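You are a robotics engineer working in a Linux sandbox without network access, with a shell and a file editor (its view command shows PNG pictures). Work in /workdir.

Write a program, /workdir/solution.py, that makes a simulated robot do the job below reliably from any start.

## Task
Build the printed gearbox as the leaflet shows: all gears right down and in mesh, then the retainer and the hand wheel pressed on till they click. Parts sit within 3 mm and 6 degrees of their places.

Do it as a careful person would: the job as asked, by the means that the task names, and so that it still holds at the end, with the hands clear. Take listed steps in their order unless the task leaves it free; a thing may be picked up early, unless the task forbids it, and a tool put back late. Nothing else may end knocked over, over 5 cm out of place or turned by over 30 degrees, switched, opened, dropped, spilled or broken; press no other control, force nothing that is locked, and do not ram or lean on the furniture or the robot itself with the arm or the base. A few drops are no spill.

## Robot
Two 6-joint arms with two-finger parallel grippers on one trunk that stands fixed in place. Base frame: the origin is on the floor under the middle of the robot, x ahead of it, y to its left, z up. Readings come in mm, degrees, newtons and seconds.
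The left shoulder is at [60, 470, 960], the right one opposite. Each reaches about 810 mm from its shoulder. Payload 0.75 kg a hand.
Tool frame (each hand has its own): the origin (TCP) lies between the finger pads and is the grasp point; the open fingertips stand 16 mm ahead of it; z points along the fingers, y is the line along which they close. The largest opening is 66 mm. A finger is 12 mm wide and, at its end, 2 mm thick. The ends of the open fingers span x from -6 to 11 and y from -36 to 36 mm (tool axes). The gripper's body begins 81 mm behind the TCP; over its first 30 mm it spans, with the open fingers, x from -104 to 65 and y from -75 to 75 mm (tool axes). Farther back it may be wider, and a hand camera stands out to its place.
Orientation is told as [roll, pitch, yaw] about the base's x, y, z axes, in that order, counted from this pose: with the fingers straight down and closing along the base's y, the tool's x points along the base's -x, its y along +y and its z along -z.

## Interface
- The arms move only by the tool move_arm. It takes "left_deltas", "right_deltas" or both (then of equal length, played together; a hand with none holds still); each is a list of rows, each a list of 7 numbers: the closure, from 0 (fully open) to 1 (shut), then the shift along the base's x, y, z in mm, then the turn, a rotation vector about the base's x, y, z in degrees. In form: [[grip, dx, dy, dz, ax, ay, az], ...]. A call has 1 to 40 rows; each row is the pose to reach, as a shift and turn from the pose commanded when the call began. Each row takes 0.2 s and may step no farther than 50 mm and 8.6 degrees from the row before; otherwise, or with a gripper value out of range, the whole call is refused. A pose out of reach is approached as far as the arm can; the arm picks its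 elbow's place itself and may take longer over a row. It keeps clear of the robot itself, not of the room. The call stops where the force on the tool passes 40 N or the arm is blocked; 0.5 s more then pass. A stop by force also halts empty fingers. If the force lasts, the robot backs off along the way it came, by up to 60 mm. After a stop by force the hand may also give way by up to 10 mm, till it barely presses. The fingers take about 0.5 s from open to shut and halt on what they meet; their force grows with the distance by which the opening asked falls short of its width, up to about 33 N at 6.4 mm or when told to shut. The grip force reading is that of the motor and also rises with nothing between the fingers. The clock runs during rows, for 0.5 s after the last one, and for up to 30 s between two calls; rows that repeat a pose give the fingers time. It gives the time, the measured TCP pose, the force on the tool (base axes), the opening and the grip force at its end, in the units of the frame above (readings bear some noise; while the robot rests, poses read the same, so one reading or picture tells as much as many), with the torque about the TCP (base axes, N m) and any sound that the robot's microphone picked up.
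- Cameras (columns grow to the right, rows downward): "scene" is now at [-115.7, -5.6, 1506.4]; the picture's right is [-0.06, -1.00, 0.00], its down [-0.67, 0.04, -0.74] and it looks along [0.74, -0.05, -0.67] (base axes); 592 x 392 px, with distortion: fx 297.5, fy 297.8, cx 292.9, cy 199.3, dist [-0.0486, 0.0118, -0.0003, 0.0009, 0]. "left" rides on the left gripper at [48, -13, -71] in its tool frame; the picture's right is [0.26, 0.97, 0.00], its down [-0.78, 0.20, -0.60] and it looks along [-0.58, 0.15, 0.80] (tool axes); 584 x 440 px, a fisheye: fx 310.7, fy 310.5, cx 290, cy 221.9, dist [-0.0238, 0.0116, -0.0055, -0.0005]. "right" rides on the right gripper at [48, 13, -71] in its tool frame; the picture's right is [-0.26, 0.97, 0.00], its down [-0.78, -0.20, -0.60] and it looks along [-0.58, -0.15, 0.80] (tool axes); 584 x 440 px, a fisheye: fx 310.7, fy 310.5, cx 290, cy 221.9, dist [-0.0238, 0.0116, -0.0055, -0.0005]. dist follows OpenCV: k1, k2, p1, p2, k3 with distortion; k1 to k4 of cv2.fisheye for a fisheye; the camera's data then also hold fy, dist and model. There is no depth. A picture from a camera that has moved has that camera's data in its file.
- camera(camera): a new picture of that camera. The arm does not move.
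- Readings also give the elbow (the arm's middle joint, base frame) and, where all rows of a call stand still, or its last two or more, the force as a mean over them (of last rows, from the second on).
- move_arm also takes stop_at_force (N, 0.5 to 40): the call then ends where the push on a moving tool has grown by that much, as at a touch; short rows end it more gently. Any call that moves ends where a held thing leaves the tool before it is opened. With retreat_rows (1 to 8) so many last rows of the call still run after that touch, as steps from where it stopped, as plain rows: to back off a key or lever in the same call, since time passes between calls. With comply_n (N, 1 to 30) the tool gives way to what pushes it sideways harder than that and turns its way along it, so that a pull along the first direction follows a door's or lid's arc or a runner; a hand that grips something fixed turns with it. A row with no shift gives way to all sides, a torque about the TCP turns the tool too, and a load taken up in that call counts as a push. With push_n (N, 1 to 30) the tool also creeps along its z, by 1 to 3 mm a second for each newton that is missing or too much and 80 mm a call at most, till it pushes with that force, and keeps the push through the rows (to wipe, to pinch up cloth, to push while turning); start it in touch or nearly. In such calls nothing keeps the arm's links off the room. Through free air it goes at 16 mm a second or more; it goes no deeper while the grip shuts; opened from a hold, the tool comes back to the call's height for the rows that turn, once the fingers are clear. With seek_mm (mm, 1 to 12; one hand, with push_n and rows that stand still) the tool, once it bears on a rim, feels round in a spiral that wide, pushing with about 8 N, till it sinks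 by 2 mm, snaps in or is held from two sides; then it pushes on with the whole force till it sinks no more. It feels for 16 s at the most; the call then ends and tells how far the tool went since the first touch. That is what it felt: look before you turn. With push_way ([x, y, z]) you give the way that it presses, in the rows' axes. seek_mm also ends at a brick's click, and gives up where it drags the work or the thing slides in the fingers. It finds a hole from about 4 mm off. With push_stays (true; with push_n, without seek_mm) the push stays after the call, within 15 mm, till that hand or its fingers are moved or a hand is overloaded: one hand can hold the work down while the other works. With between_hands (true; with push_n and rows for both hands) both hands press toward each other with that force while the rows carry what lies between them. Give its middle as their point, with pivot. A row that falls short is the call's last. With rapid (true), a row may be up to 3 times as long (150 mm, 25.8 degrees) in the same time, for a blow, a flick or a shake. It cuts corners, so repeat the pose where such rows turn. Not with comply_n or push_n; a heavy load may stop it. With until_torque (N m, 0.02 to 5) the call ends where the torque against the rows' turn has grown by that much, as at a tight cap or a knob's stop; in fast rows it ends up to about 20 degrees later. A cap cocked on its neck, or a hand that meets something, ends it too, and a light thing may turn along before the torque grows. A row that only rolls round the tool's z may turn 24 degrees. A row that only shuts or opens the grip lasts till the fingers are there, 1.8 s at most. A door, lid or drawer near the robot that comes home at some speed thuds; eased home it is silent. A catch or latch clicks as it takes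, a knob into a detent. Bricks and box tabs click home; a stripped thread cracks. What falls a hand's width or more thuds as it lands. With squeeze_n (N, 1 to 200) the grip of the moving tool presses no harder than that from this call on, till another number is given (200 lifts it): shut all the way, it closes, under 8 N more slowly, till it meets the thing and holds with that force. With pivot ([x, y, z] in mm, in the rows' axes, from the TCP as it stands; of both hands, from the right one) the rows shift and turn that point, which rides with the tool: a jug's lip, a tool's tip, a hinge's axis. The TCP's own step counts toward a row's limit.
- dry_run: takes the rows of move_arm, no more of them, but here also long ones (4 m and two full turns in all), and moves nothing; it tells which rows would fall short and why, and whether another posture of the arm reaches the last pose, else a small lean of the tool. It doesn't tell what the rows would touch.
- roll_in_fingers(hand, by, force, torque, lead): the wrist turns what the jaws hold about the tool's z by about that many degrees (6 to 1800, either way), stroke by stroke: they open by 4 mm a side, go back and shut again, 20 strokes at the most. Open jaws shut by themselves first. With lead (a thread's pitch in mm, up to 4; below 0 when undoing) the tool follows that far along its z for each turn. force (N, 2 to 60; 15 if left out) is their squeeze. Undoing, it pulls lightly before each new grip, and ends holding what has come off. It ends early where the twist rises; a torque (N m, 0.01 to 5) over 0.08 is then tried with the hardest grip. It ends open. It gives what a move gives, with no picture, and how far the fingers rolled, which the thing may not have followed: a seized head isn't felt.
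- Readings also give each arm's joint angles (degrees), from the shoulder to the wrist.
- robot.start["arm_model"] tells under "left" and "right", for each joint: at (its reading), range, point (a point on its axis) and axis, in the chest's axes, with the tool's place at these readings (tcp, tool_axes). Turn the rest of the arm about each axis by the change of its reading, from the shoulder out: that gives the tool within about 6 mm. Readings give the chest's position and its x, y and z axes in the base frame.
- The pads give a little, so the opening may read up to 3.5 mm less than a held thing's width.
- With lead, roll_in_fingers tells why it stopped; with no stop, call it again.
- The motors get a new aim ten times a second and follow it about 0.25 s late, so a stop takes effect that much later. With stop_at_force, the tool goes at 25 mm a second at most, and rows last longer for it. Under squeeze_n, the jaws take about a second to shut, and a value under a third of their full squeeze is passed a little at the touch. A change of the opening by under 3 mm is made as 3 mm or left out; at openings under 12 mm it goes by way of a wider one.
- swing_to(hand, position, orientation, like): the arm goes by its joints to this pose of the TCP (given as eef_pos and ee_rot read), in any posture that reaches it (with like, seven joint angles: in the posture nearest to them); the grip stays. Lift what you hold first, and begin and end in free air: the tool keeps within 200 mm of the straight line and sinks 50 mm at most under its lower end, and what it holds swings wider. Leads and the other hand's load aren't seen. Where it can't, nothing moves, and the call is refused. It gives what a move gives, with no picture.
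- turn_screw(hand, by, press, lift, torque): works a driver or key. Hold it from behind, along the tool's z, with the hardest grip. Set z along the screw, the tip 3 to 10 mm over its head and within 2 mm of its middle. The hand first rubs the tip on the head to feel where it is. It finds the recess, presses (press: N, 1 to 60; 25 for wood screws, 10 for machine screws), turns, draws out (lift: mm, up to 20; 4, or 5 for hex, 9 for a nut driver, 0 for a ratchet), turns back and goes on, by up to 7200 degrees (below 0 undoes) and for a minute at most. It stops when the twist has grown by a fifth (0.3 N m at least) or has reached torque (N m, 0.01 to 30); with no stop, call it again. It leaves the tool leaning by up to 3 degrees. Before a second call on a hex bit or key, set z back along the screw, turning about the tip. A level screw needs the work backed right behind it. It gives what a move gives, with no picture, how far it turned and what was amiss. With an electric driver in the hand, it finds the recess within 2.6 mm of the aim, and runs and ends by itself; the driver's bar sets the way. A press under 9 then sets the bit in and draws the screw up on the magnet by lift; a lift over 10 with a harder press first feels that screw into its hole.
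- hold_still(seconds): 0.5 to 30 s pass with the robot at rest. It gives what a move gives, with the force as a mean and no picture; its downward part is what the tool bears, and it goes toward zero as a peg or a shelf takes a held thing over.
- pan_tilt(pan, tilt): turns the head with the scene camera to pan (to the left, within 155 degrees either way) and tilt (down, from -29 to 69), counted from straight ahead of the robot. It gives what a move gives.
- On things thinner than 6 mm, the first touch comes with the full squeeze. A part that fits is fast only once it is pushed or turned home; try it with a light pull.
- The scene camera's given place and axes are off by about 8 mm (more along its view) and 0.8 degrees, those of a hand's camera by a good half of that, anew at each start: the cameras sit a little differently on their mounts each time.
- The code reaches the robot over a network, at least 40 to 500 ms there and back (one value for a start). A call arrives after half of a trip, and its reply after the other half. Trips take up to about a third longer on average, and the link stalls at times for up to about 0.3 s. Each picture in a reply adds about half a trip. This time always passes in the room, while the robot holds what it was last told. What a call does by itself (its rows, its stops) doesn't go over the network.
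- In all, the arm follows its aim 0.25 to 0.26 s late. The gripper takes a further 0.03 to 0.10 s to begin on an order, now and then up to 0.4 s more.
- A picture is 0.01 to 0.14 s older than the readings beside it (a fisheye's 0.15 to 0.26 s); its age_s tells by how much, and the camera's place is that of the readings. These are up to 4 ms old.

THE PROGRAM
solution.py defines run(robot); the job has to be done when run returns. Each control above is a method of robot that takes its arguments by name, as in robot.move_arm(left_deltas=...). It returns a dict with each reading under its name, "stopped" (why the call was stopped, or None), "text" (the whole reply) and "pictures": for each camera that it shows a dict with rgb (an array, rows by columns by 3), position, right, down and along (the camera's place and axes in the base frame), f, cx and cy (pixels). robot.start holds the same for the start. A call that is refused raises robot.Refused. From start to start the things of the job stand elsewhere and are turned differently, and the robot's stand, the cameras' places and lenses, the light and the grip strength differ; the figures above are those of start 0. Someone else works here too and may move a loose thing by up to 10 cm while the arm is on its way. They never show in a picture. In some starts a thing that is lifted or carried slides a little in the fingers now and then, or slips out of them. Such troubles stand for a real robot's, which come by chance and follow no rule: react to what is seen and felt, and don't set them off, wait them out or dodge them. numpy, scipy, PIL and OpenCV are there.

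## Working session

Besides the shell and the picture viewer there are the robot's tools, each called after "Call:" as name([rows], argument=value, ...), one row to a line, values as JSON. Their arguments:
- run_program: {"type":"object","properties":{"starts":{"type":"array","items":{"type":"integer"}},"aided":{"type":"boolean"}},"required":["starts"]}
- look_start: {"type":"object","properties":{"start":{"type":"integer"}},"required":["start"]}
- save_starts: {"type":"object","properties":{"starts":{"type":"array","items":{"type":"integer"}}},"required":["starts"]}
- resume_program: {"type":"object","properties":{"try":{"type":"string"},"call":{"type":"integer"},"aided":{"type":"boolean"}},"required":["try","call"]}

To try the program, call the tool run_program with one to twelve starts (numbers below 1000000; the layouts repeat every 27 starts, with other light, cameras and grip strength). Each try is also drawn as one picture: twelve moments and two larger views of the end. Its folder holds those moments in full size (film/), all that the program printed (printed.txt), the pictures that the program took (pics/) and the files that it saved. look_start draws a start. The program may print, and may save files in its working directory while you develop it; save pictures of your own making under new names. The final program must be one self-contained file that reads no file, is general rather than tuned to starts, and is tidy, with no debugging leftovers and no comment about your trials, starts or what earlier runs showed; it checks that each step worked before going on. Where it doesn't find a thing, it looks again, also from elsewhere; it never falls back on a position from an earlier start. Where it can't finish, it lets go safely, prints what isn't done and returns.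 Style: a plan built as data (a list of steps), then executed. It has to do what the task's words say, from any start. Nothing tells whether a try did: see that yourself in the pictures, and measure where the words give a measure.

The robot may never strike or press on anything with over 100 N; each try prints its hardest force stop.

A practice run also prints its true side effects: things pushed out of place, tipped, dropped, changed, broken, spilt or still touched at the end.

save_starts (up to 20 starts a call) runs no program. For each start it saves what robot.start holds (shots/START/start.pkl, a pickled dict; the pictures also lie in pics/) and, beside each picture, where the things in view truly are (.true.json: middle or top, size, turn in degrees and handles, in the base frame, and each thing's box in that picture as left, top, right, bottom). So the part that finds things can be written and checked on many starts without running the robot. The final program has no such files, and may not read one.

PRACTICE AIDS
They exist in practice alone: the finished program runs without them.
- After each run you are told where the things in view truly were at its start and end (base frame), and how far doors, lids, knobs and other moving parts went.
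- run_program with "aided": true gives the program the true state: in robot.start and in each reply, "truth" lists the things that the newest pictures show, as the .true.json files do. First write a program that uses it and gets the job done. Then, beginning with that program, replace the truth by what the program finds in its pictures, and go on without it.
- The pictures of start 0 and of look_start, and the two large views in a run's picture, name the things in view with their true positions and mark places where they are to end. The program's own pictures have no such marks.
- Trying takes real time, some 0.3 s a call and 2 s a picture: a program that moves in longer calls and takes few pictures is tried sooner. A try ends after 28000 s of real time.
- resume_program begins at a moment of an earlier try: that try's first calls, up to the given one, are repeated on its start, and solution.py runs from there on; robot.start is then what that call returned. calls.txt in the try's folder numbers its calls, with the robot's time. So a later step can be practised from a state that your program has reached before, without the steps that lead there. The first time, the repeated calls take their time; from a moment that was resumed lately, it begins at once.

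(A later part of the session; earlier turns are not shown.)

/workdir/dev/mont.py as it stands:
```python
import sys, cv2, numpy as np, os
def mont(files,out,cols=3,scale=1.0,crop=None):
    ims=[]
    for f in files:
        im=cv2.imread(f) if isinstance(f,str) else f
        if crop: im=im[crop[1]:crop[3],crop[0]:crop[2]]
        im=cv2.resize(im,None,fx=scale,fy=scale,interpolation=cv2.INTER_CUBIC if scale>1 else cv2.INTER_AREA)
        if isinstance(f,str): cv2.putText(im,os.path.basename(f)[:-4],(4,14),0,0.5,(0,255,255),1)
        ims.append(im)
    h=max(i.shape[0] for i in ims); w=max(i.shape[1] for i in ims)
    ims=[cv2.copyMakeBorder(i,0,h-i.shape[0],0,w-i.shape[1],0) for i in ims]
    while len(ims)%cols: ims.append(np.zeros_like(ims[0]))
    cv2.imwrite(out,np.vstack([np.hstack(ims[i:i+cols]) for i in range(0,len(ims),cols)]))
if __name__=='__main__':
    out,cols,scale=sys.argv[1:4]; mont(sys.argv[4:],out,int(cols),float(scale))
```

View /workdir/v/a.png

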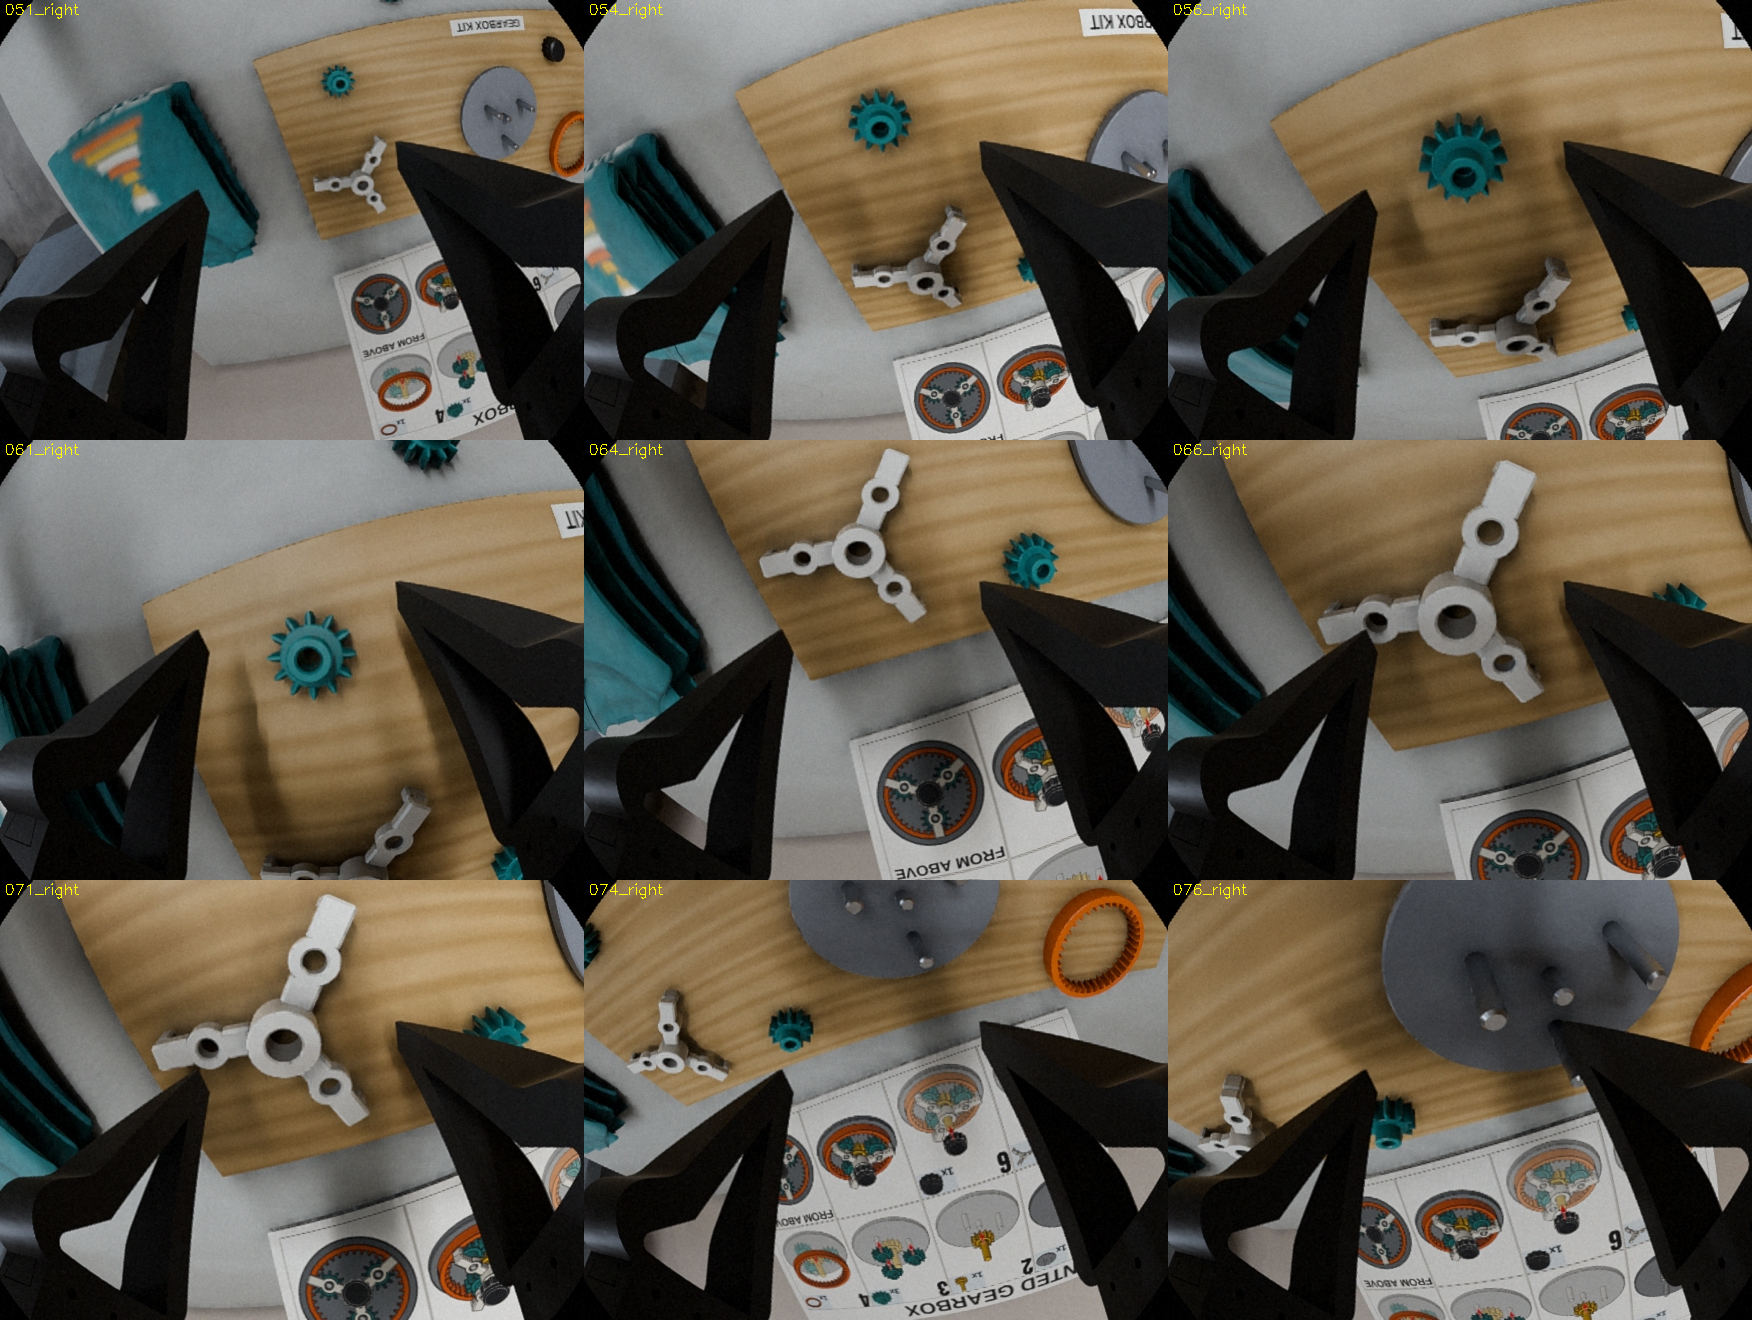

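View /workdir/v/b.png

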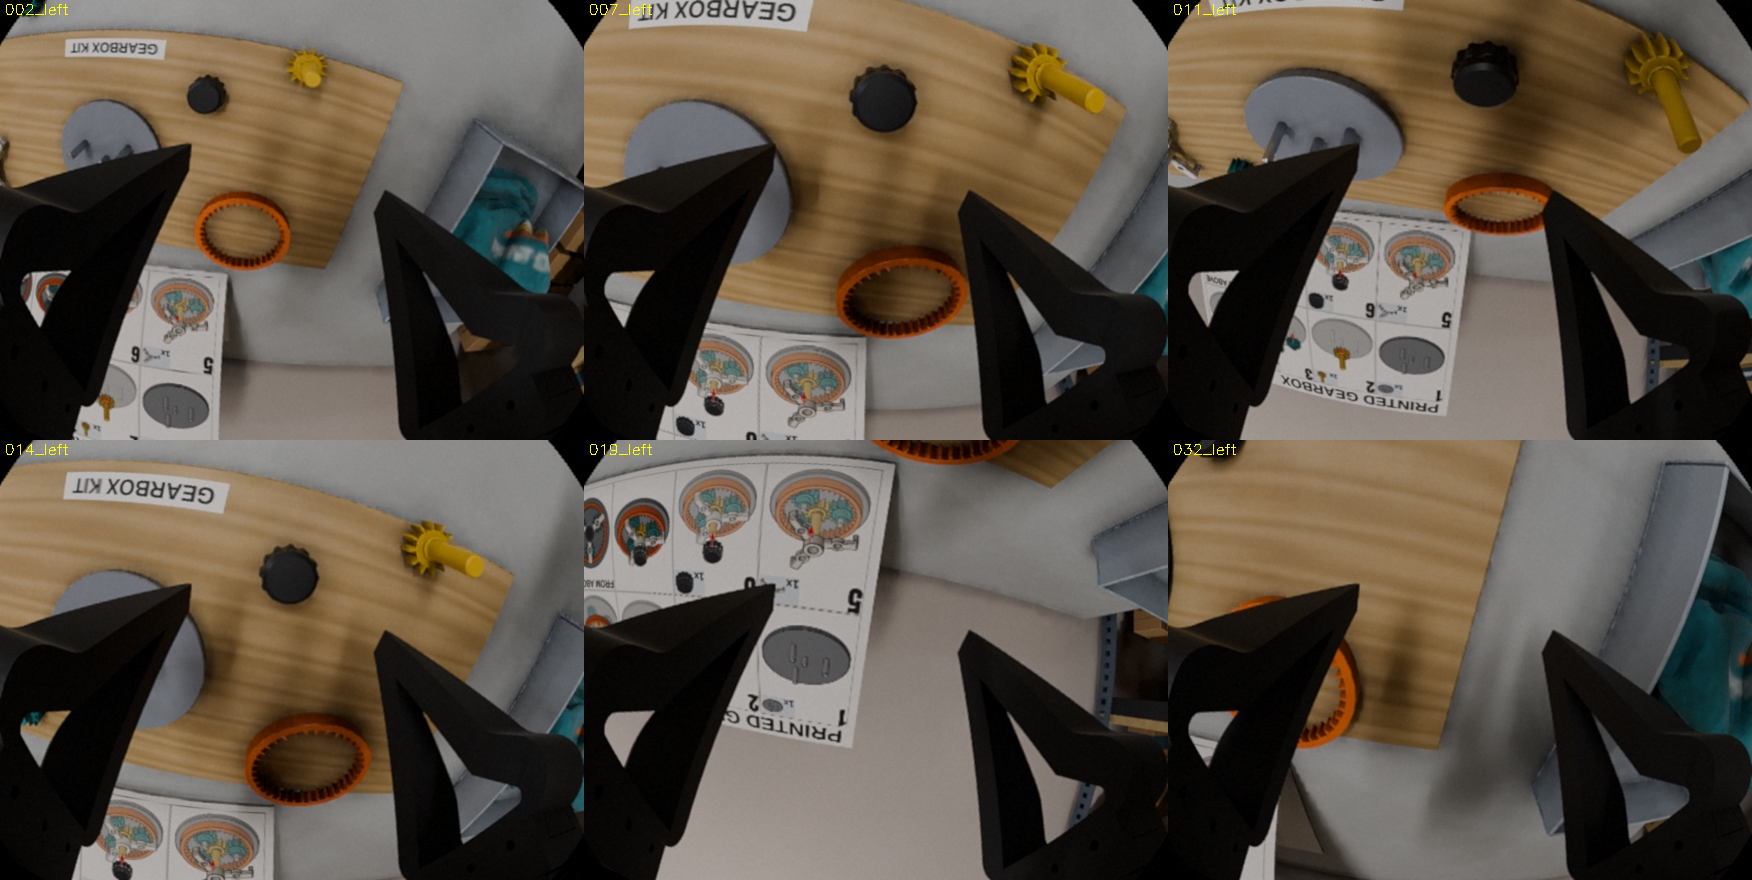

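```bash
cd /workdir; python3 -m pip list 2>/dev/null | head -40; which gcc g++ cc; cat > dev/base.py <<'EOF'
import numpy as np, pickle, time
from scipy.spatial.transform import Rotation as Rot
R0=np.diag([-1.,1,-1])
def rpy2R(r): return Rot.from_euler('xyz',r,degrees=True).as_matrix()@R0
def R2rpy(R): return Rot.from_matrix(R@R0).as_euler('xyz',degrees=True)
def rv(R): return Rot.from_matrix(R).as_rotvec(degrees=True)
def fromrv(v): return Rot.from_rotvec(v,degrees=True).as_matrix()
def HL(h,l): return rpy2R([0,-l,h])
LOG=[]; MOV=[]
class Arm:
    def __init__(s,robot,side):
        s.r=robot; s.side=side; s.upd(robot.start); s.cp=s.p.copy(); s.cR=s.R.copy(); s.g=0
        s.sh=np.array([60,470 if side=='left' else -470,960.])
    def upd(s,d):
        s.last=d; s.p=np.array(d[s.side+'_eef_pos'],float); s.R=rpy2R(d[s.side+'_ee_rot']); s.f=np.array(d[s.side+'_wrist_force']); s.o=d[s.side+'_opening']
    def rad(s,p): return np.degrees(np.arctan2(p[1]-s.sh[1],p[0]-s.sh[0]))
    def go(s,p=None,R=None,g=None,step=30,hold=1,tag='',quiet=False,**kw):
        p=s.cp if p is None else np.array(p,float); R=s.cR if R is None else R
        if g is not None: s.g=g
        wd=np.linalg.norm(p-200*R[:,2]-s.sh)
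        if wd>600: print('FAR',wd,p); return
        d=p-s.cp; w=rv(R@s.cR.T)
        n=int(max(1,np.ceil(np.linalg.norm(d)/step),np.ceil(np.linalg.norm(w)/7)))
        rows=[[s.g,*(d*k/n),*(w*k/n)] for k in range(1,n+1)]
        rows+=[rows[-1]]*hold
        rows=[[float(x) for x in r] for r in rows]
        o=s.r.move_arm(**{s.side+'_deltas':rows},**kw)
        s.cp=p; s.cR=R; s.upd(o)
        MOV.append((tag,s.side,p,R,{k:v for k,v in o.items() if k!='pictures'}))
        if not quiet: print(s.side,'t',o['t'],'wd %.0f'%wd,'cmd',p.round(1),'err',(s.p-p).round(1),'rerr',rv(s.R@R.T).round(1),'f',s.f,'open',s.o,o[s.side+'_grasp_force'],o['stopped'])
        return o
    def pic(s,name=''):
        o=s.r.camera(camera=s.side)
        LOG.append((name,s.side,{k:v for k,v in o.items()},s.last))
        return o
def dump(): pickle.dump((LOG,MOV),open('log.pkl','wb'))
EOF
cat dev/base.py > solution.py; cat >> solution.py <<'EOF'
def run(robot):
    L=Arm(robot,'left'); R=Arm(robot,'right')
    L.go([400,250,980],HL(-40,30))
    R.go([430,-250,1000],HL(30,30))
    P=np.array([555,-10,860.]); h=R.rad(P)
    R.go(P,HL(h,40)); R.pic('base')
    er=np.array([np.cos(np.radians(h)),np.sin(np.radians(h)),0]); et=np.cross([0,0,1],er); ez=np.array([0,0,1.])
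    seq=list(range(2,17,2))+list(range(14,-17,-2))+list(range(-14,1,2))
    for nm,e in (('r',er),('t',et),('z',ez)):
        for k in seq: R.go(P+e*k,hold=0,tag=nm,quiet=True)
    for k in seq[::1]: R.go(P,HL(h+k/4,40),hold=0,tag='yaw',quiet=True)
    for k in seq[::1]: R.go(P,HL(h,40+k/4),hold=0,tag='lean',quiet=True)
    o=robot.hold_still(seconds=5); print(o['text'])
    print(robot.dry_run(right_deltas=[[0,200,200,0,0,0,0]])['text'])
    R.go(P+[-30,-30,-20]); R.pic('base')
    R.go(P+[-50,-50,-50]); R.pic('base')
    R.go(P+[-50,-50,0],HL(h,10)); R.pic('base')
    # fingers of the right hand seen by the left camera
    R.go([430,-40,960],HL(0,0))
    L.go([430,120,940],HL(-90,50)); L.pic('hand side')
    R.go(g=1,hold=4); L.pic('hand side'); R.pic('shut')
    R.go(R=HL(90,0)); L.pic('hand front')
    R.go(g=0.75,hold=4); L.pic('hand front'); R.pic('0.75')
    R.go(g=0.5,hold=4); R.pic('0.5')
    R.go(g=0,hold=4); L.pic('hand front'); R.pic('0')
    R.go(R=HL(0,0)); R.go(R=HL(-90,0)); L.pic('hand back')
    R.go([430,-40,900],HL(-90,0)); L.pic('hand back')
    R.go([430,-40,900],HL(0,0)); L.pic('hand side')
    R.go([430,-40,900],HL(90,0)); L.pic('hand front')
    R.go([400,-250,980],HL(30,30))
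    L.go(g=1,hold=4); L.pic('shut'); L.go(g=0.5,hold=4); L.pic('0.5');L.go(g=0,hold=4); L.pic('0')
    for p,hd,ln in (([436,169,860],-40,0),([436,169,835],-40,30),([400,200,820],-40,45),([477,90,830],-40,20),([477,90,800],-40,30),([477,90,790],-40,45),([477,90,850],-40,45),([629,146,850],-30,25),([610,156,815],-30,35),([555,-10,850],-44,40),([525,20,820],-44,40),([500,45,810],-44,45)):
        L.go(p,HL(hd,ln)); L.pic('parts')
    L.go([450,150,950])
    dump()
EOF
```

```text
which: no gcc in (/usr/local/sbin:/usr/local/bin:/usr/sbin:/usr/bin:/sbin:/bin)
which: no g++ in (/usr/local/sbin:/usr/local/bin:/usr/sbin:/usr/bin:/sbin:/bin)
which: no cc in (/usr/local/sbin:/usr/local/bin:/usr/sbin:/usr/bin:/sbin:/bin)
```

Call:
run_program(starts=[0], aided=true)

```text
start 0: the program ran to its end; ended at 275 s after 225 calls; force stops 0; side effects: none; picture: runs/005_start0/film.png
truly, at the start (base frame, mm): sun gear middle [436.0, 169.0, 779.0], turned -7.0 degrees; planet gear middle [387.0, -122.0, 752.0], turned -24.0 degrees; planet gear middle [472.0, -205.0, 762.0], turned -73.0 degrees; planet gear middle [628.0, -115.0, 762.0], turned -56.0 degrees; ring gear middle [629.0, 146.0, 757.0], turned -101.0 degrees; three-armed retainer middle [600.0, -207.0, 763.0], turned -70.0 degrees; hand wheel middle [477.0, 90.0, 759.0], turned -55.0 degrees; gearbox base middle [555.0, -10.0, 771.0], turned -90.0 degrees; teal t-shirt middle [565.0, 473.0, 779.0], its own corners (two of the hem, then the upper outer ends) [[561.0, 393.0, 746.0], [542.0, 469.0, 745.0], [664.0, 490.0, 745.0], [492.0, 413.0, 747.0]], the middle of its top edge [618.0, 564.0, 745.0], 17% lying open; gearbox kit board middle [550.0, -10.0, 745.0], turned -90.0 degrees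; washing tub middle [575.0, 465.0, 770.0], turned 0.0 degrees; folded teal t-shirt middle [522.0, -450.0, 792.0], turned -90.0 degrees; folded teal t-shirt middle [533.0, -451.0, 771.0], turned -89.0 degrees; folded teal t-shirt middle [524.0, -448.0, 750.0], turned -91.0 degrees
truly, at the end (base frame, mm): sun gear middle [436.0, 169.0, 779.0], turned -7.0 degrees; planet gear middle [387.0, -122.0, 752.0], turned -24.0 degrees; planet gear middle [472.0, -205.0, 762.0], turned -73.0 degrees; planet gear middle [628.0, -115.0, 762.0], turned -56.0 degrees; ring gear middle [587.0, 181.0, 757.0], turned -96.0 degrees; three-armed retainer middle [600.0, -207.0, 763.0], turned -70.0 degrees; hand wheel middle [477.0, 90.0, 759.0], turned -55.0 degrees; gearbox base middle [555.0, -10.0, 771.0], turned -90.0 degrees; gearbox kit board middle [550.0, -10.0, 745.0], turned -90.0 degrees; folded teal t-shirt middle [522.0, -450.0, 792.0], turned -90.0 degrees; folded teal t-shirt middle [533.0, -451.0, 771.0], turned -89.0 degrees; folded teal t-shirt middle [524.0, -448.0, 750.0], turned -91.0 degrees; teal t-shirt middle [565.0, 473.0, 779.0], its own corners (two of the hem, then the upper outer ends) [[561.0, 393.0, 746.0], [542.0, 469.0, 745.0], [664.0, 490.0, 745.0], [492.0, 413.0, 747.0]], the middle of its top edge [618.0, 564.0, 745.0], 17% lying open; washing tub middle [575.0, 465.0, 770.0], turned 0.0 degrees; gearbox leaflet middle [831.0, -64.0, 873.0], turned -85.0 degrees
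5. -60. 860.]
right t 222.7 wd 584 cmd [430. -40. 900.] err [  0.4  -3.4 -10.1] rerr [-2.2  1.5  0.2] f [4.6 4.8 0.6] open 66.0 0.1 None
right t 227.0 wd 584 cmd [430. -40. 900.] err [ -1.6  -3.6 -17.8] rerr [-2.5  0.8 -0.1] f [ 5.5  7.7 -0.4] open 66.0 0.1 None
right t 231.3 wd 584 cmd [430. -40. 900.] err [ -2.5  -2.7 -15.4] rerr [-1.2  1.  -0. ] f [ 3.7  4.2 -0.7] open 66.0 0.1 None
right t 235.0 wd 361 cmd [ 400. -250.  980.] err [-1.   1.  -3.6] rerr [-0.9  0.4 -0.1] f [ 3.   1.9 -0.3] open 66.0 0.1 None
left t 237.3 wd 433 cmd [430. 120. 940.] err [-1.8  0.7 -1.5] rerr [-0.2  1.1 -0.5] f [-1.3  1.  -0.4] open 0.0 25.1 None
left t 239.9 wd 433 cmd [430. 120. 940.] err [-2.4  0.9 -1.6] rerr [-0.1  1.3 -0.6] f [-2.9  1.3 -0.2] open 33.0 0.1 None
left t 242.5 wd 433 cmd [430. 120. 940.] err [-2.2  0.9 -1.6] rerr [-0.1  1.3 -0.6] f [-1.8  1.2 -0.2] open 66.0 0.1 None
left t 246.2 wd 492 cmd [436. 169. 860.] err [-1.8  2.7  0.3] rerr [-0.5  0.5  0. ] f [-3.1  2.4  0.1] open 66.0 0.1 None
left t 248.8 wd 385 cmd [436. 169. 835.] err [-3.8  1.2 -9.2] rerr [ 0.4  1.3 -0.5] f [ 3.9 -2.8 -1.8] open 66.0 0.0 None
left t 250.7 wd 293 cmd [400. 200. 820.] err [ 17.1 -17.6   2.1] rerr [ 6.   7.9 -0.8] f [ 3.2 -1.9 -1.6] open 66.0 0.0 None
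left t 253.7 wd 499 cmd [477.  90. 830.] err [ 19.1 -15.6   6.5] rerr [ 5.4  7.1 -0.1] f [-3.9  4.6 -0.5] open 66.0 0.1 None
left t 255.7 wd 464 cmd [477.  90. 800.] err [ 17.7 -13.1  -8.4] rerr [ 6.3  8.4 -0.1] f [ 5.2 -4.6 -2.9] open 66.0 0.1 None
left t 257.9 wd 424 cmd [477.  90. 790.] err [ 17.5 -13.5  -7.8] rerr [ 6.5  8.4 -0.4] f [ 3.7 -2.4 -2. ] open 66.0 0.1 None
left t 260.0 wd 424 cmd [477.  90. 850.] err [ 15.9 -12.  -12. ] rerr [ 6.8  8.5 -0.2] f [-0.3  0.5 -2.2] open 66.0 0.1 None
left t 262.7 wd 575 cmd [629. 146. 850.] err [ -3.6 -24.6   4.5] rerr [ 2.4  5.7 -1.6] f [-3.   1.6  0.6] open 66.0 0.0 None
left t 264.9 wd 519 cmd [610. 156. 815.] err [ -6.3 -21.2 -12.8] rerr [ 3.5  7.  -1.8] f [ 6.  -4.  -2.8] open 66.0 0.1 None
left t 267.8 wd 563 cmd [555. -10. 850.] err [ -5.6 -25.4   3.1] rerr [ 4.   4.6 -1.8] f [-5.6  5.9  0.4] open 66.0 0.0 None
left t 269.9 wd 519 cmd [525.  20. 820.] err [ -6.1 -23.3  -9.5] rerr [ 4.8  5.3 -1.6] f [ 5.1 -5.1  0. ] open 66.0 0.1 None
left t 271.9 wd 470 cmd [500.  45. 810.] err [ -5.4 -21.8  -9.9] rerr [ 5.3  5.6 -1.8] f [ 4.8 -3.1 -2.1] open 66.0 0.1 None
left t 275.1 wd 387 cmd [450. 150. 950.] err [ -1.4 -27.2  -0.8] rerr [ 4.7  5.1 -1.9] f [ 2.1 -3.5 -0.7] open 66.0 0.0 None
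```

```bash
cd /workdir; python3 - <<'EOF'
import importlib
for m in ['matplotlib','numba','torch','sklearn','skimage','trimesh']:
    try: importlib.import_module(m); print(m,'yes')
    except Exception as e: print(m,'no')
EOF
grep -v '^\(left_\|right_\|chest\|head\)' runs/005_start0/printed.txt | cut -c1-260 | head -24; python3 - <<'EOF'
import pickle,numpy as np,sys
sys.path.insert(0,'dev')
from base import *
LOG,MOV=pickle.load(open('runs/005_start0/log.pkl','rb'))
P=np.array([555,-10,860.]); h=np.arctan2(460,495)
er=np.array([np.cos(h),np.sin(h),0]); et=np.cross([0,0,1],er); B=np.array([er,et,[0,0,1]])
np.set_printoptions(suppress=True,linewidth=200)
for tag,side,p,R,o in MOV:
    if tag in('r','t','z'):
        print(tag,(B@(p-P)).round(0),(B@(np.array(o['right_eef_pos'])-P)).round(1),(B@rv(rpy2R(o['right_ee_rot'])@R.T)).round(1),(B@o['right_wrist_force']).round(1),[o['right_joint angles'][i] for i in (0,1,3,4,5,6)])
print([(i,l[0],l[1]) for i,l in enumerate(LOG)])
EOF
ls runs/005_start0/pics/*.png | xargs -n1 basename | tr '\n' ' '
```

```text
matplotlib no
numba no
torch no
sklearn no
skimage no
trimesh no
left t 2.5 wd 362 cmd [400. 250. 980.] err [-0.2  0.  -3.3] rerr [ 0.1  0.9 -0.2] f [ 4. -2.  0.] open 66.0 0.0 None
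right t 6.8 wd 393 cmd [ 430. -250. 1000.] err [-2.9 -3.3 -1.6] rerr [-1.   0.3 -0.1] f [-1.8 -2.  -0.4] open 66.0 0.1 None
right t 10.1 wd 550 cmd [555. -10. 860.] err [-1.9 -4.1 -4.5] rerr [-0.7 -0.1 -0.5] f [-4.4 -3.5  0.5] open 66.0 0.1 None
t: 193.6
right hand would fall short: row 1 (row 1: joint 2 at its end (1 is at the shoulder); short by 226.0 mm and 0.0 degrees; no clear posture reaches the last pose from here)
right t 195.4 wd 506 cmd [525. -40. 840.] err [ -5.6  -3.2 -20.2] rerr [-1.6  0.9 -0.2] f [ 4.2  3.7 -2. ] open 66.0 0.1 None
right t 197.4 wd 477 cmd [505. -60. 810.] err [ -5.8  -4.3 -18. ] rerr [-1.5  1.1 -0.3] f [ 3.4  3.1 -2.1] open 66.0 0.1 None
right t 200.0 wd 579 cmd [505. -60. 860.] err [-2.8 -1.6 -3.2] rerr [-0.6 -0.4  0.2] f [-3.2 -3.2  0.5] open 66.0 0.1 None
FAR 601.4981296729027 [430. -40. 960.]
left t 203.3 wd 433 cmd [430. 120. 940.] err [-2.9  1.  -0.2] rerr [-0.1  1.  -0.6] f [-2.6  0.4  1.7] open 66.0 0.0 None
right t 206.3 wd 579 cmd [505. -60. 860.] err [-2.9 -1.9 -4.8] rerr [-0.7 -0.1  0.2] f [1.8 1.8 0.6] open 0.0 25.6 None
FAR 613.290306461793 [505. -60. 860.]
right t 210.1 wd 579 cmd [505. -60. 860.] err [-3.  -2.1 -5.6] rerr [-0.7 -0.1  0.2] f [2.4 2.1 0.1] open 16.1 0.1 None
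right t 213.3 wd 579 cmd [505. -60. 860.] err [-2.8 -2.  -5.6] rerr [-0.8 -0.2  0.2] f [-3.5 -3.9 -1.3] open 33.0 0.0 None
right t 215.9 wd 579 cmd [505. -60. 860.] err [-2.9 -2.1 -5.8] rerr [-0.8 -0.2  0.2] f [1.5 2.2 0.4] open 66.0 0.0 None
FAR 613.290306461793 [505. -60. 860.]
FAR 613.290306461793 [505. -60. 860.]
right t 222.7 wd 584 cmd [430. -40. 900.] err [  0.4  -3.4 -10.1] rerr [-2.2  1.5  0.2] f [4.6 4.8 0.6] open 66.0 0.1 None
right t 227.0 wd 584 cmd [430. -40. 900.] err [ -1.6  -3.6 -17.8] rerr [-2.5  0.8 -0.1] f [ 5.5  7.7 -0.4] open 66.0 0.1 None
right t 231.3 wd 584 cmd [430. -40. 900.] err [ -2.5  -2.7 -15.4] rerr [-1.2  1.  -0. ] f [ 3.7  4.2 -0.7] open 66.0 0.1 None
right t 235.0 wd 361 cmd [ 400. -250.  980.] err [-1.   1.  -3.6] rerr [-0.9  0.4 -0.1] f [ 3.   1.9 -0.3] open 66.0 0.1 None
left t 237.3 wd 433 cmd [430. 120. 940.] err [-1.8  0.7 -1.5] rerr [-0.2  1.1 -0.5] f [-1.3  1.  -0.4] open 0.0 25.1 None
left t 239.9 wd 433 cmd [430. 120. 940.] err [-2.4  0.9 -1.6] rerr [-0.1  1.3 -0.6] f [-2.9  1.3 -0.2] open 33.0 0.1 None
left t 242.5 wd 433 cmd [430. 120. 940.] err [-2.2  0.9 -1.6] rerr [-0.1  1.3 -0.6] f [-1.8  1.2 -0.2] open 66.0 0.1 None
r [2. 0. 0.] [-2.2 -1.8 -4.7] [-0.5  0.3 -0.5] [-6.2  0.2  0.7] [43.0, 48.7, 61.6, -1.8, 30.1, 1.7]
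r [ 4. -0.  0.] [ 0.3 -1.6 -5.5] [-0.5  0.4 -0.6] [-5.8  0.4  0.7] [43.0, 49.4, 60.5, -1.7, 30.6, 1.7]
r [6. 0. 0.] [ 2.8 -1.5 -5. ] [-0.5  0.3 -0.6] [-4.2  0.6  0.4] [43.0, 49.9, 59.3, -1.7, 31.1, 1.7]
r [8. 0. 0.] [ 4.5 -1.5 -5.5] [-0.5  0.4 -0.5] [-5.2  0.3  0. ] [43.0, 50.4, 58.5, -1.6, 31.5, 1.5]
r [10. -0.  0.] [ 6.4 -1.5 -5. ] [-0.5  0.3 -0.6] [-6.  -0.1  0.8] [43.0, 50.8, 57.6, -1.6, 32.0, 1.5]
r [12.  0.  0.] [ 8.2 -1.5 -6.1] [-0.5  0.4 -0.6] [-5.7  0.3 -0.1] [43.0, 51.4, 56.7, -1.6, 32.4, 1.5]
r [14. -0.  0.] [10.6 -1.4 -5.5] [-0.5  0.3 -0.6] [-6.5  0.3  0.9] [43.0, 51.9, 55.6, -1.6, 32.9, 1.5]
r [16. -0.  0.] [12.7 -1.6 -4.9] [-0.5  0.4 -0.6] [-6.  -0.  -0.2] [43.0, 52.4, 54.5, -1.5, 33.6, 1.5]
r [14. -0.  0.] [12.5 -1.5 -5.3] [-0.5  0.4 -0.6] [ 2.6 -0.8  0.8] [43.0, 52.4, 54.6, -1.5, 33.5, 1.5]
r [12.  0.  0.] [  9.   -1.3 -12.3] [-0.5  0.9 -0.6] [ 4.2 -0.2  1.2] [43.0, 52.4, 55.8, -1.5, 32.9, 1.5]
r [10. -0.  0.] [  5.6  -1.4 -18.9] [-0.5  1.5 -0.5] [ 6.2 -0.1 -0.7] [43.0, 52.3, 56.8, -1.5, 32.4, 1.5]
r [8. 0. 0.] [  2.4  -1.2 -24. ] [-0.5  2.  -0.5] [ 7.6  0.1 -2.2] [43.0, 52.3, 57.8, -1.5, 31.9, 1.5]
r [6. 0. 0.] [  0.5  -1.  -24.6] [-0.5  2.  -0.5] [ 7.  -0.1 -2.5] [43.0, 51.8, 58.8, -1.5, 31.5, 1.5]
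r [ 4. -0.  0.] [ -1.5  -1.  -23.7] [-0.5  2.  -0.5] [ 8.2 -1.  -2.2] [43.0, 51.3, 59.7, -1.5, 31.0, 1.4]
r [2. 0. 0.] [ -3.1  -1.  -24.5] [-0.5  2.  -0.5] [ 7.3 -1.  -2.4] [43.0, 50.9, 60.5, -1.5, 30.6, 1.4]
r [0. 0. 0.] [ -5.   -1.1 -23.6] [-0.5  2.  -0.5] [ 7.7  0.4 -1.5] [43.0, 50.5, 61.3, -1.5, 30.2, 1.4]
r [-2. -0.  0.] [ -7.5  -0.9 -24. ] [-0.5  2.  -0.5] [ 7.  -0.7 -1.9] [43.0, 50.0, 62.4, -1.5, 29.8, 1.4]
r [-4.  0.  0.] [ -9.7  -1.1 -23.4] [-0.5  2.  -0.5] [ 7.1 -0.2 -1.8] [43.0, 49.4, 63.4, -1.5, 29.3, 1.5]
r [-6. -0.  0.] [-11.5  -1.1 -23.8] [-0.5  2.  -0.5] [ 6.6  0.2 -2.3] [43.0, 49.0, 64.1, -1.6, 28.8, 1.5]
r [-8. -0.  0.] [-13.3  -0.9 -22.6] [-0.5  1.9 -0.5] [ 8.5 -0.3 -2.1] [43.0, 48.5, 65.0, -1.6, 28.5, 1.5]
r [-10.   0.   0.] [-15.3  -0.9 -23. ] [-0.5  2.  -0.5] [ 7.6  0.3 -2.4] [43.0, 48.1, 65.8, -1.6, 28.1, 1.6]
r [-12.  -0.   0.] [-17.1  -1.1 -23.4] [-0.5  2.  -0.5] [ 6.8 -0.2 -1.2] [43.1, 47.8, 66.6, -1.6, 27.7, 1.6]
r [-14.   0.   0.] [-19.6  -0.9 -22.3] [-0.5  1.9 -0.5] [ 7.3  0.2 -1.5] [43.1, 47.1, 67.6, -1.7, 27.2, 1.6]
r [-16.   0.   0.] [-22.   -0.8 -22.5] [-0.5  1.9 -0.5] [ 5.8 -0.5 -1.4] [43.1, 46.7, 68.5, -1.7, 26.7, 1.6]
r [-14.   0.   0.] [-20.7  -1.  -20.1] [-0.5  1.6 -0.5] [-1.4  0.7 -1.4] [43.1, 46.6, 68.3, -1.7, 26.7, 1.7]
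r [-12.  -0.   0.] [-18.3  -0.9 -15.8] [-0.5  1.2 -0.5] [-1.1 -0.1 -0.8] [43.1, 46.6, 67.6, -1.7, 27.1, 1.7]
r [-10.   0.   0.] [-15.5  -0.8 -11.5] [-0.5  0.9 -0.5] [-2.9 -0.3 -1.1] [43.1, 46.6, 66.8, -1.7, 27.5, 1.7]
r [-8. -0.  0.] [-13.1  -1.   -7.2] [-0.5  0.5 -0.5] [-4.9 -0.1  0.3] [43.1, 46.6, 66.1, -1.7, 27.9, 1.7]
r [-6. -0.  0.] [-10.4  -1.1  -4.4] [-0.5  0.3 -0.5] [-6.1  0.3  0.6] [43.1, 46.8, 65.2, -1.7, 28.4, 1.7]
r [-4.  0.  0.] [-9.1 -1.1 -5.5] [-0.5  0.3 -0.5] [-5.5  0.5  0.2] [43.1, 47.3, 64.5, -1.7, 28.6, 1.7]
r [-2. -0.  0.] [-6.5 -0.9 -5.4] [-0.5  0.3 -0.5] [-6.   0.6 -0.2] [43.1, 47.8, 63.6, -1.7, 29.0, 1.7]
r [0. 0. 0.] [-4.2 -1.  -5.6] [-0.5  0.3 -0.5] [-7.2  0.4 -0.4] [43.1, 48.3, 62.6, -1.8, 29.5, 1.7]
t [-0.  2.  0.] [-3.9 -1.  -5. ] [-0.5  0.4 -0.5] [-5.4 -0.5 -0.5] [43.1, 48.3, 62.4, -1.7, 29.7, 1.7]
t [-0.  4.  0.] [-3.7  2.2 -5.2] [-0.5  0.4 -0.5] [-4.7 -0.1  1. ] [43.4, 48.4, 62.2, -2.0, 29.8, 2.2]
t [-0.  6.  0.] [-3.8  4.1 -5.8] [-0.5  0.4 -0.5] [-6.2  1.3  0.6] [43.6, 48.5, 62.2, -2.3, 29.8, 2.6]
t [-0.  8.  0.] [-3.5  5.9 -5.3] [-0.5  0.4 -0.6] [-5.4 -0.4  1.1] [43.8, 48.5, 62.0, -2.6, 29.9, 3.0]
t [-0. 10.  0.] [-3.4  8.4 -5.1] [-0.5  0.4 -0.6] [-5.2 -0.9  1. ] [44.0, 48.5, 62.0, -2.9, 29.9, 3.4]
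t [-0. 12.  0.] [-3.3  9.9 -5.4] [-0.5  0.4 -0.6] [-1.1 -0.3  1.6] [44.2, 48.6, 62.0, -3.1, 29.9, 3.8]
t [-0. 14.  0.] [-3.4 12.4 -5.3] [-0.5  0.4 -0.5] [-5.1 -0.   0.8] [44.5, 48.6, 62.0, -3.5, 29.9, 4.3]
t [-0. 16.  0.] [-3.4 13.2 -5.5] [-0.5  0.4 -0.6] [-4.1  0.1  0.5] [44.6, 48.6, 62.0, -3.6, 29.9, 4.5]
t [-0. 14.  0.] [-3.3 13.6 -5.5] [-0.5  0.4 -0.5] [-3.  -0.2  0.1] [44.6, 48.6, 62.0, -3.7, 29.9, 4.5]
t [-0. 12.  0.] [-3.3 13.9 -5.6] [-0.5  0.4 -0.3] [-3.   0.3  0.4] [44.6, 48.6, 62.0, -3.5, 29.9, 4.2]
t [-0. 10.  0.] [-3.4 11.2 -5.7] [-0.5  0.4 -0.3] [0.1 0.1 1.4] [44.3, 48.6, 62.0, -3.2, 29.9, 3.8]
t [-0.  8.  0.] [-3.4  9.4 -6. ] [-0.5  0.4 -0.4] [-1.7 -0.3  0.4] [44.1, 48.6, 61.9, -2.9, 29.9, 3.4]
t [-0.  6.  0.] [-3.4  7.2 -6.1] [-0.5  0.5 -0.4] [1.  0.2 1. ] [43.9, 48.6, 62.0, -2.6, 29.9, 3.0]
t [-0.  4.  0.] [-3.5  5.3 -6.3] [-0.5  0.5 -0.4] [-0.4 -0.3  1. ] [43.7, 48.7, 62.0, -2.4, 29.9, 2.7]
t [-0.  2.  0.] [-3.5  3.1 -6.5] [-0.5  0.5 -0.3] [1.  0.4 0.9] [43.5, 48.7, 62.0, -2.1, 29.9, 2.2]
t [0. 0. 0.] [-3.4  2.1 -6.6] [-0.5  0.5 -0.3] [-0.5 -0.2  0.7] [43.4, 48.7, 62.0, -1.9, 29.9, 1.9]
t [ 0. -2.  0.] [-3.6 -1.1 -6.8] [-0.5  0.5 -0.4] [-0.7  0.9 -0.1] [43.0, 48.7, 62.0, -1.5, 29.9, 1.4]
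t [ 0. -4.  0.] [-3.4 -2.8 -6.9] [-0.5  0.5 -0.4] [2.  0.9 0.7] [42.9, 48.7, 62.0, -1.2, 29.9, 0.9]
t [ 0. -6.  0.] [-3.8 -5.  -7.4] [-0.5  0.6 -0.4] [ 1.1 -0.2 -0.2] [42.6, 48.7, 62.0, -0.9, 29.9, 0.5]
t [ 0. -8.  0.] [-3.7 -6.6 -7.4] [-0.5  0.6 -0.3] [-0.6  0.1  0.3] [42.4, 48.7, 62.0, -0.7, 29.9, 0.2]
t [  0. -10.   0.] [-3.9 -9.3 -7.6] [-0.5  0.6 -0.4] [-2.5 -0.2  0.8] [42.2, 48.7, 62.0, -0.4, 29.9, -0.3]
t [  0. -12.   0.] [ -3.9 -11.   -7.7] [-0.5  0.6 -0.4] [-3.   0.1  0.3] [42.0, 48.7, 62.0, -0.1, 29.9, -0.7]
t [  0. -14.   0.] [ -3.7 -12.1  -7.5] [-0.5  0.6 -0.4] [ 0.4 -0.2  0.1] [41.8, 48.7, 62.0, 0.1, 29.9, -1.0]
t [  0. -16.   0.] [ -3.7 -15.3  -7.6] [-0.5  0.6 -0.4] [-0.2  0.4  0.3] [41.5, 48.8, 62.0, 0.5, 29.9, -1.5]
t [  0. -14.   0.] [ -3.7 -15.3  -7.7] [-0.5  0.6 -0.4] [-0.2  0.1  0.5] [41.5, 48.8, 62.0, 0.5, 29.9, -1.5]
t [  0. -12.   0.] [ -3.6 -14.8  -7.6] [-0.5  0.6 -0.6] [-2.5 -0.4  0. ] [41.6, 48.8, 62.0, 0.3, 29.9, -1.2]
t [  0. -10.   0.] [ -3.7 -11.9  -7.7] [-0.5  0.6 -0.6] [-1.1 -0.3 -0.2] [41.9, 48.8, 62.0, -0.1, 29.9, -0.6]
t [ 0. -8.  0.] [ -3.7 -10.7  -7.9] [-0.5  0.6 -0.6] [-0.1 -1.1  0.2] [42.0, 48.8, 62.0, -0.3, 29.9, -0.3]
t [ 0. -6.  0.] [-3.8 -8.5 -8.1] [-0.5  0.6 -0.6] [0.3 0.2 0.8] [42.3, 48.8, 62.0, -0.6, 29.9, 0.1]
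t [ 0. -4.  0.] [-3.7 -7.6 -8. ] [-0.5  0.6 -0.6] [-0.9 -0.5  0.2] [42.4, 48.8, 62.0, -0.8, 29.9, 0.3]
t [ 0. -2.  0.] [-3.7 -4.5 -8.2] [-0.4  0.6 -0.5] [-0.3 -0.2  0.3] [42.7, 48.8, 62.0, -1.1, 29.9, 0.9]
t [0. 0. 0.] [-3.7 -2.  -8.2] [-0.5  0.6 -0.6] [-0.5  0.8  0.5] [43.0, 48.8, 62.0, -1.5, 29.9, 1.5]
z [0. 0. 2.] [-3.6 -1.5 -8.3] [-0.5  0.6 -0.6] [-0.5  0.2 -0.5] [43.0, 48.8, 62.0, -1.5, 29.9, 1.5]
z [0. 0. 4.] [-4.6 -1.4 -8.9] [-0.5  1.  -0.6] [-2.9 -0.2  0.3] [43.0, 48.8, 62.0, -1.5, 30.2, 1.5]
z [0. 0. 6.] [-4.8 -1.4 -8.9] [-0.5  1.  -0.6] [-0.3 -0.6 -1.4] [43.0, 48.8, 62.0, -1.5, 30.3, 1.5]
z [0. 0. 8.] [-5.4 -1.4 -9.2] [-0.5  1.3 -0.6] [-1.9  0.5 -0.8] [43.0, 48.8, 61.9, -1.5, 30.7, 1.5]
z [ 0.  0. 10.] [-5.8 -1.3 -9.2] [-0.5  1.5 -0.6] [-0.8 -0.5 -2.7] [43.0, 48.8, 61.9, -1.5, 30.9, 1.5]
z [ 0.  0. 12.] [-6.  -1.4 -9.1] [-0.5  1.6 -0.6] [ 0.  -0.3 -0.9] [43.0, 48.8, 61.8, -1.5, 31.0, 1.5]
z [ 0.  0. 14.] [-6.5 -1.4 -9.3] [-0.5  1.8 -0.6] [ 1.5  0.4 -2. ] [43.0, 48.7, 61.8, -1.5, 31.3, 1.5]
z [ 0.  0. 16.] [-7.  -1.5 -9.1] [-0.5  2.  -0.6] [-0.8 -0.2 -2.6] [43.0, 48.7, 61.7, -1.5, 31.6, 1.5]
z [ 0.  0. 14.] [-6.8 -1.3 -8.4] [-0.5  1.9 -0.6] [-0.2 -1.1 -1.7] [43.0, 48.7, 61.7, -1.5, 31.6, 1.5]
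z [ 0.  0. 12.] [-6.6 -1.5 -7.6] [-0.5  1.9 -0.6] [-0.7  0.8 -1.3] [43.0, 48.7, 61.6, -1.5, 31.6, 1.5]
z [ 0.  0. 10.] [-5.8 -1.6 -7. ] [-0.5  1.7 -0.6] [-0.7 -0.4  0.1] [43.0, 48.6, 61.6, -1.5, 31.5, 1.5]
z [0. 0. 8.] [-5.2 -1.3 -5.9] [-0.5  1.3 -0.6] [-0.3  0.1  0.2] [43.0, 48.6, 61.6, -1.5, 31.2, 1.5]
z [0. 0. 6.] [-4.  -1.2 -5.1] [-0.5  0.9 -0.6] [ 1.3 -0.7  0.6] [43.0, 48.6, 61.6, -1.5, 30.8, 1.5]
z [0. 0. 4.] [-3.4 -1.2 -4.6] [-0.5  0.7 -0.5] [ 0.6 -0.   0.4] [43.0, 48.6, 61.6, -1.5, 30.6, 1.5]
z [0. 0. 2.] [-2.7 -1.2 -4.2] [-0.5  0.5 -0.6] [1.5 0.2 0.3] [43.0, 48.6, 61.6, -1.5, 30.3, 1.5]
z [0. 0. 0.] [-2.2 -1.1 -4. ] [-0.5  0.3 -0.6] [ 0.5 -0.3  0.3] [43.0, 48.6, 61.7, -1.5, 30.1, 1.5]
z [ 0.  0. -2.] [-2.  -1.1 -4.1] [-0.5  0.2 -0.5] [-1.4  0.1  1.2] [43.0, 48.6, 61.7, -1.5, 29.9, 1.5]
z [ 0.  0. -4.] [-1.8 -1.2 -4.1] [-0.5  0.  -0.6] [ 1.4 -0.1  0.9] [43.0, 48.6, 61.7, -1.6, 29.7, 1.6]
z [ 0.  0. -6.] [-2.1 -1.3 -6.9] [-0.5  0.1 -0.5] [-0.2  0.3  1. ] [43.0, 48.8, 62.0, -1.6, 29.4, 1.6]
z [ 0.  0. -8.] [-2.  -1.  -8.9] [-0.5  0.1 -0.5] [-1.1  0.1  1.3] [43.0, 49.0, 62.0, -1.6, 29.1, 1.6]
z [  0.   0. -10.] [ -1.7  -1.1 -11.4] [-0.5  0.  -0.5] [ 0.6 -0.3  0.5] [43.0, 49.2, 62.0, -1.6, 28.8, 1.6]
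z [  0.   0. -12.] [ -2.4  -1.1 -13.6] [-0.5  0.1 -0.5] [0.5 0.4 1.7] [43.0, 49.3, 62.3, -1.7, 28.5, 1.6]
z [  0.   0. -14.] [ -2.7  -1.  -15.4] [-0.5  0.1 -0.5] [ 0.3 -1.1  0.9] [43.1, 49.5, 62.4, -1.7, 28.3, 1.7]
z [  0.   0. -16.] [ -2.7  -0.9 -18.5] [-0.5  0.3 -0.5] [-1.5 -0.6  1.6] [43.1, 49.8, 62.4, -1.7, 28.2, 1.7]
z [  0.   0. -14.] [ -2.6  -0.9 -18.6] [-0.5  0.3 -0.5] [-0.7 -0.9  0.2] [43.1, 49.8, 62.4, -1.7, 28.2, 1.7]
z [  0.   0. -12.] [ -2.7  -0.8 -18.9] [-0.5  0.3 -0.5] [-1.4  0.6  0.1] [43.1, 49.8, 62.4, -1.7, 28.2, 1.7]
z [  0.   0. -10.] [ -3.6  -1.  -19.5] [-0.5  0.5 -0.5] [ 0.4 -0.5 -0.2] [43.1, 49.8, 62.4, -1.7, 28.4, 1.7]
z [ 0.  0. -8.] [ -4.1  -0.9 -19.9] [-0.5  0.7 -0.5] [ 2.1 -0.3  0.1] [43.1, 49.8, 62.4, -1.7, 28.5, 1.7]
z [ 0.  0. -6.] [ -4.8  -1.  -20.7] [-0.5  1.  -0.5] [-0.4 -0.6 -0.8] [43.1, 49.8, 62.4, -1.7, 28.9, 1.7]
z [ 0.  0. -4.] [ -5.2  -1.  -20.8] [-0.5  1.2 -0.5] [ 0.5 -0.8 -0.6] [43.1, 49.8, 62.4, -1.7, 29.1, 1.7]
z [ 0.  0. -2.] [ -5.8  -1.1 -20.9] [-0.5  1.4 -0.5] [ 0.3  0.2 -1.9] [43.1, 49.8, 62.4, -1.7, 29.3, 1.7]
z [0. 0. 0.] [ -6.3  -1.1 -21. ] [-0.5  1.6 -0.5] [ 1.  -0.9 -1.4] [43.1, 49.8, 62.3, -1.7, 29.6, 1.7]
[(0, 'base', 'right'), (1, 'base', 'right'), (2, 'base', 'right'), (3, 'base', 'right'), (4, 'hand side', 'left'), (5, 'hand side', 'left'), (6, 'shut', 'right'), (7, 'hand front', 'left'), (8, 'hand front', 'left'), (9, '0.75', 'right'), (10, '0.5', 'right'), (11, 'hand front', 'left'), (12, '0', 'right'), (13, 'hand back', 'left'), (14, 'hand back', 'left'), (15, 'hand side', 'left'), (16, 'hand front', 'left'), (17, 'shut', 'left'), (18, '0.5', 'left'), (19, '0', 'left'), (20, 'parts', 'left'), (21, 'parts', 'left'), (22, 'parts', 'left'), (23, 'parts', 'left'), (24, 'parts', 'left'), (25, 'parts', 'left'), (26,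 'parts', 'left'), (27, 'parts', 'left'), (28, 'parts', 'left'), (29, 'parts', 'left'), (30, 'parts', 'left'), (31, 'parts', 'left')]
000_left.png 000_right.png 000_scene.png 005_right.png 197_right.png 199_right.png 202_right.png 204_left.png 206_left.png 207_right.png 208_left.png 211_left.png 212_right.png 214_right.png 216_left.png 217_right.png 218_left.png 221_left.png 223_left.png 225_left.png 229_left.png 231_left.png 233_left.png 235_left.png 238_left.png 240_left.png 242_left.png 244_left.png 246_left.png 248_left.png 251_left.png 253_left.png 255_left.png 257_left.png 259_left.png 
```

```bash
cd /workdir/runs/005_start0/pics; python3 /workdir/dev/mont.py /workdir/v/a.png 3 1 005_right.png 197_right.png 199_right.png 207_right.png 212_right.png 214_right.png 221_left.png 223_left.png 225_left.png;  python3 /workdir/dev/mont.py /workdir/v/b.png 3 1 238_left.png 240_left.png 246_left.png 253_left.png 257_left.png 259_left.png
```

```text
(no output)
```

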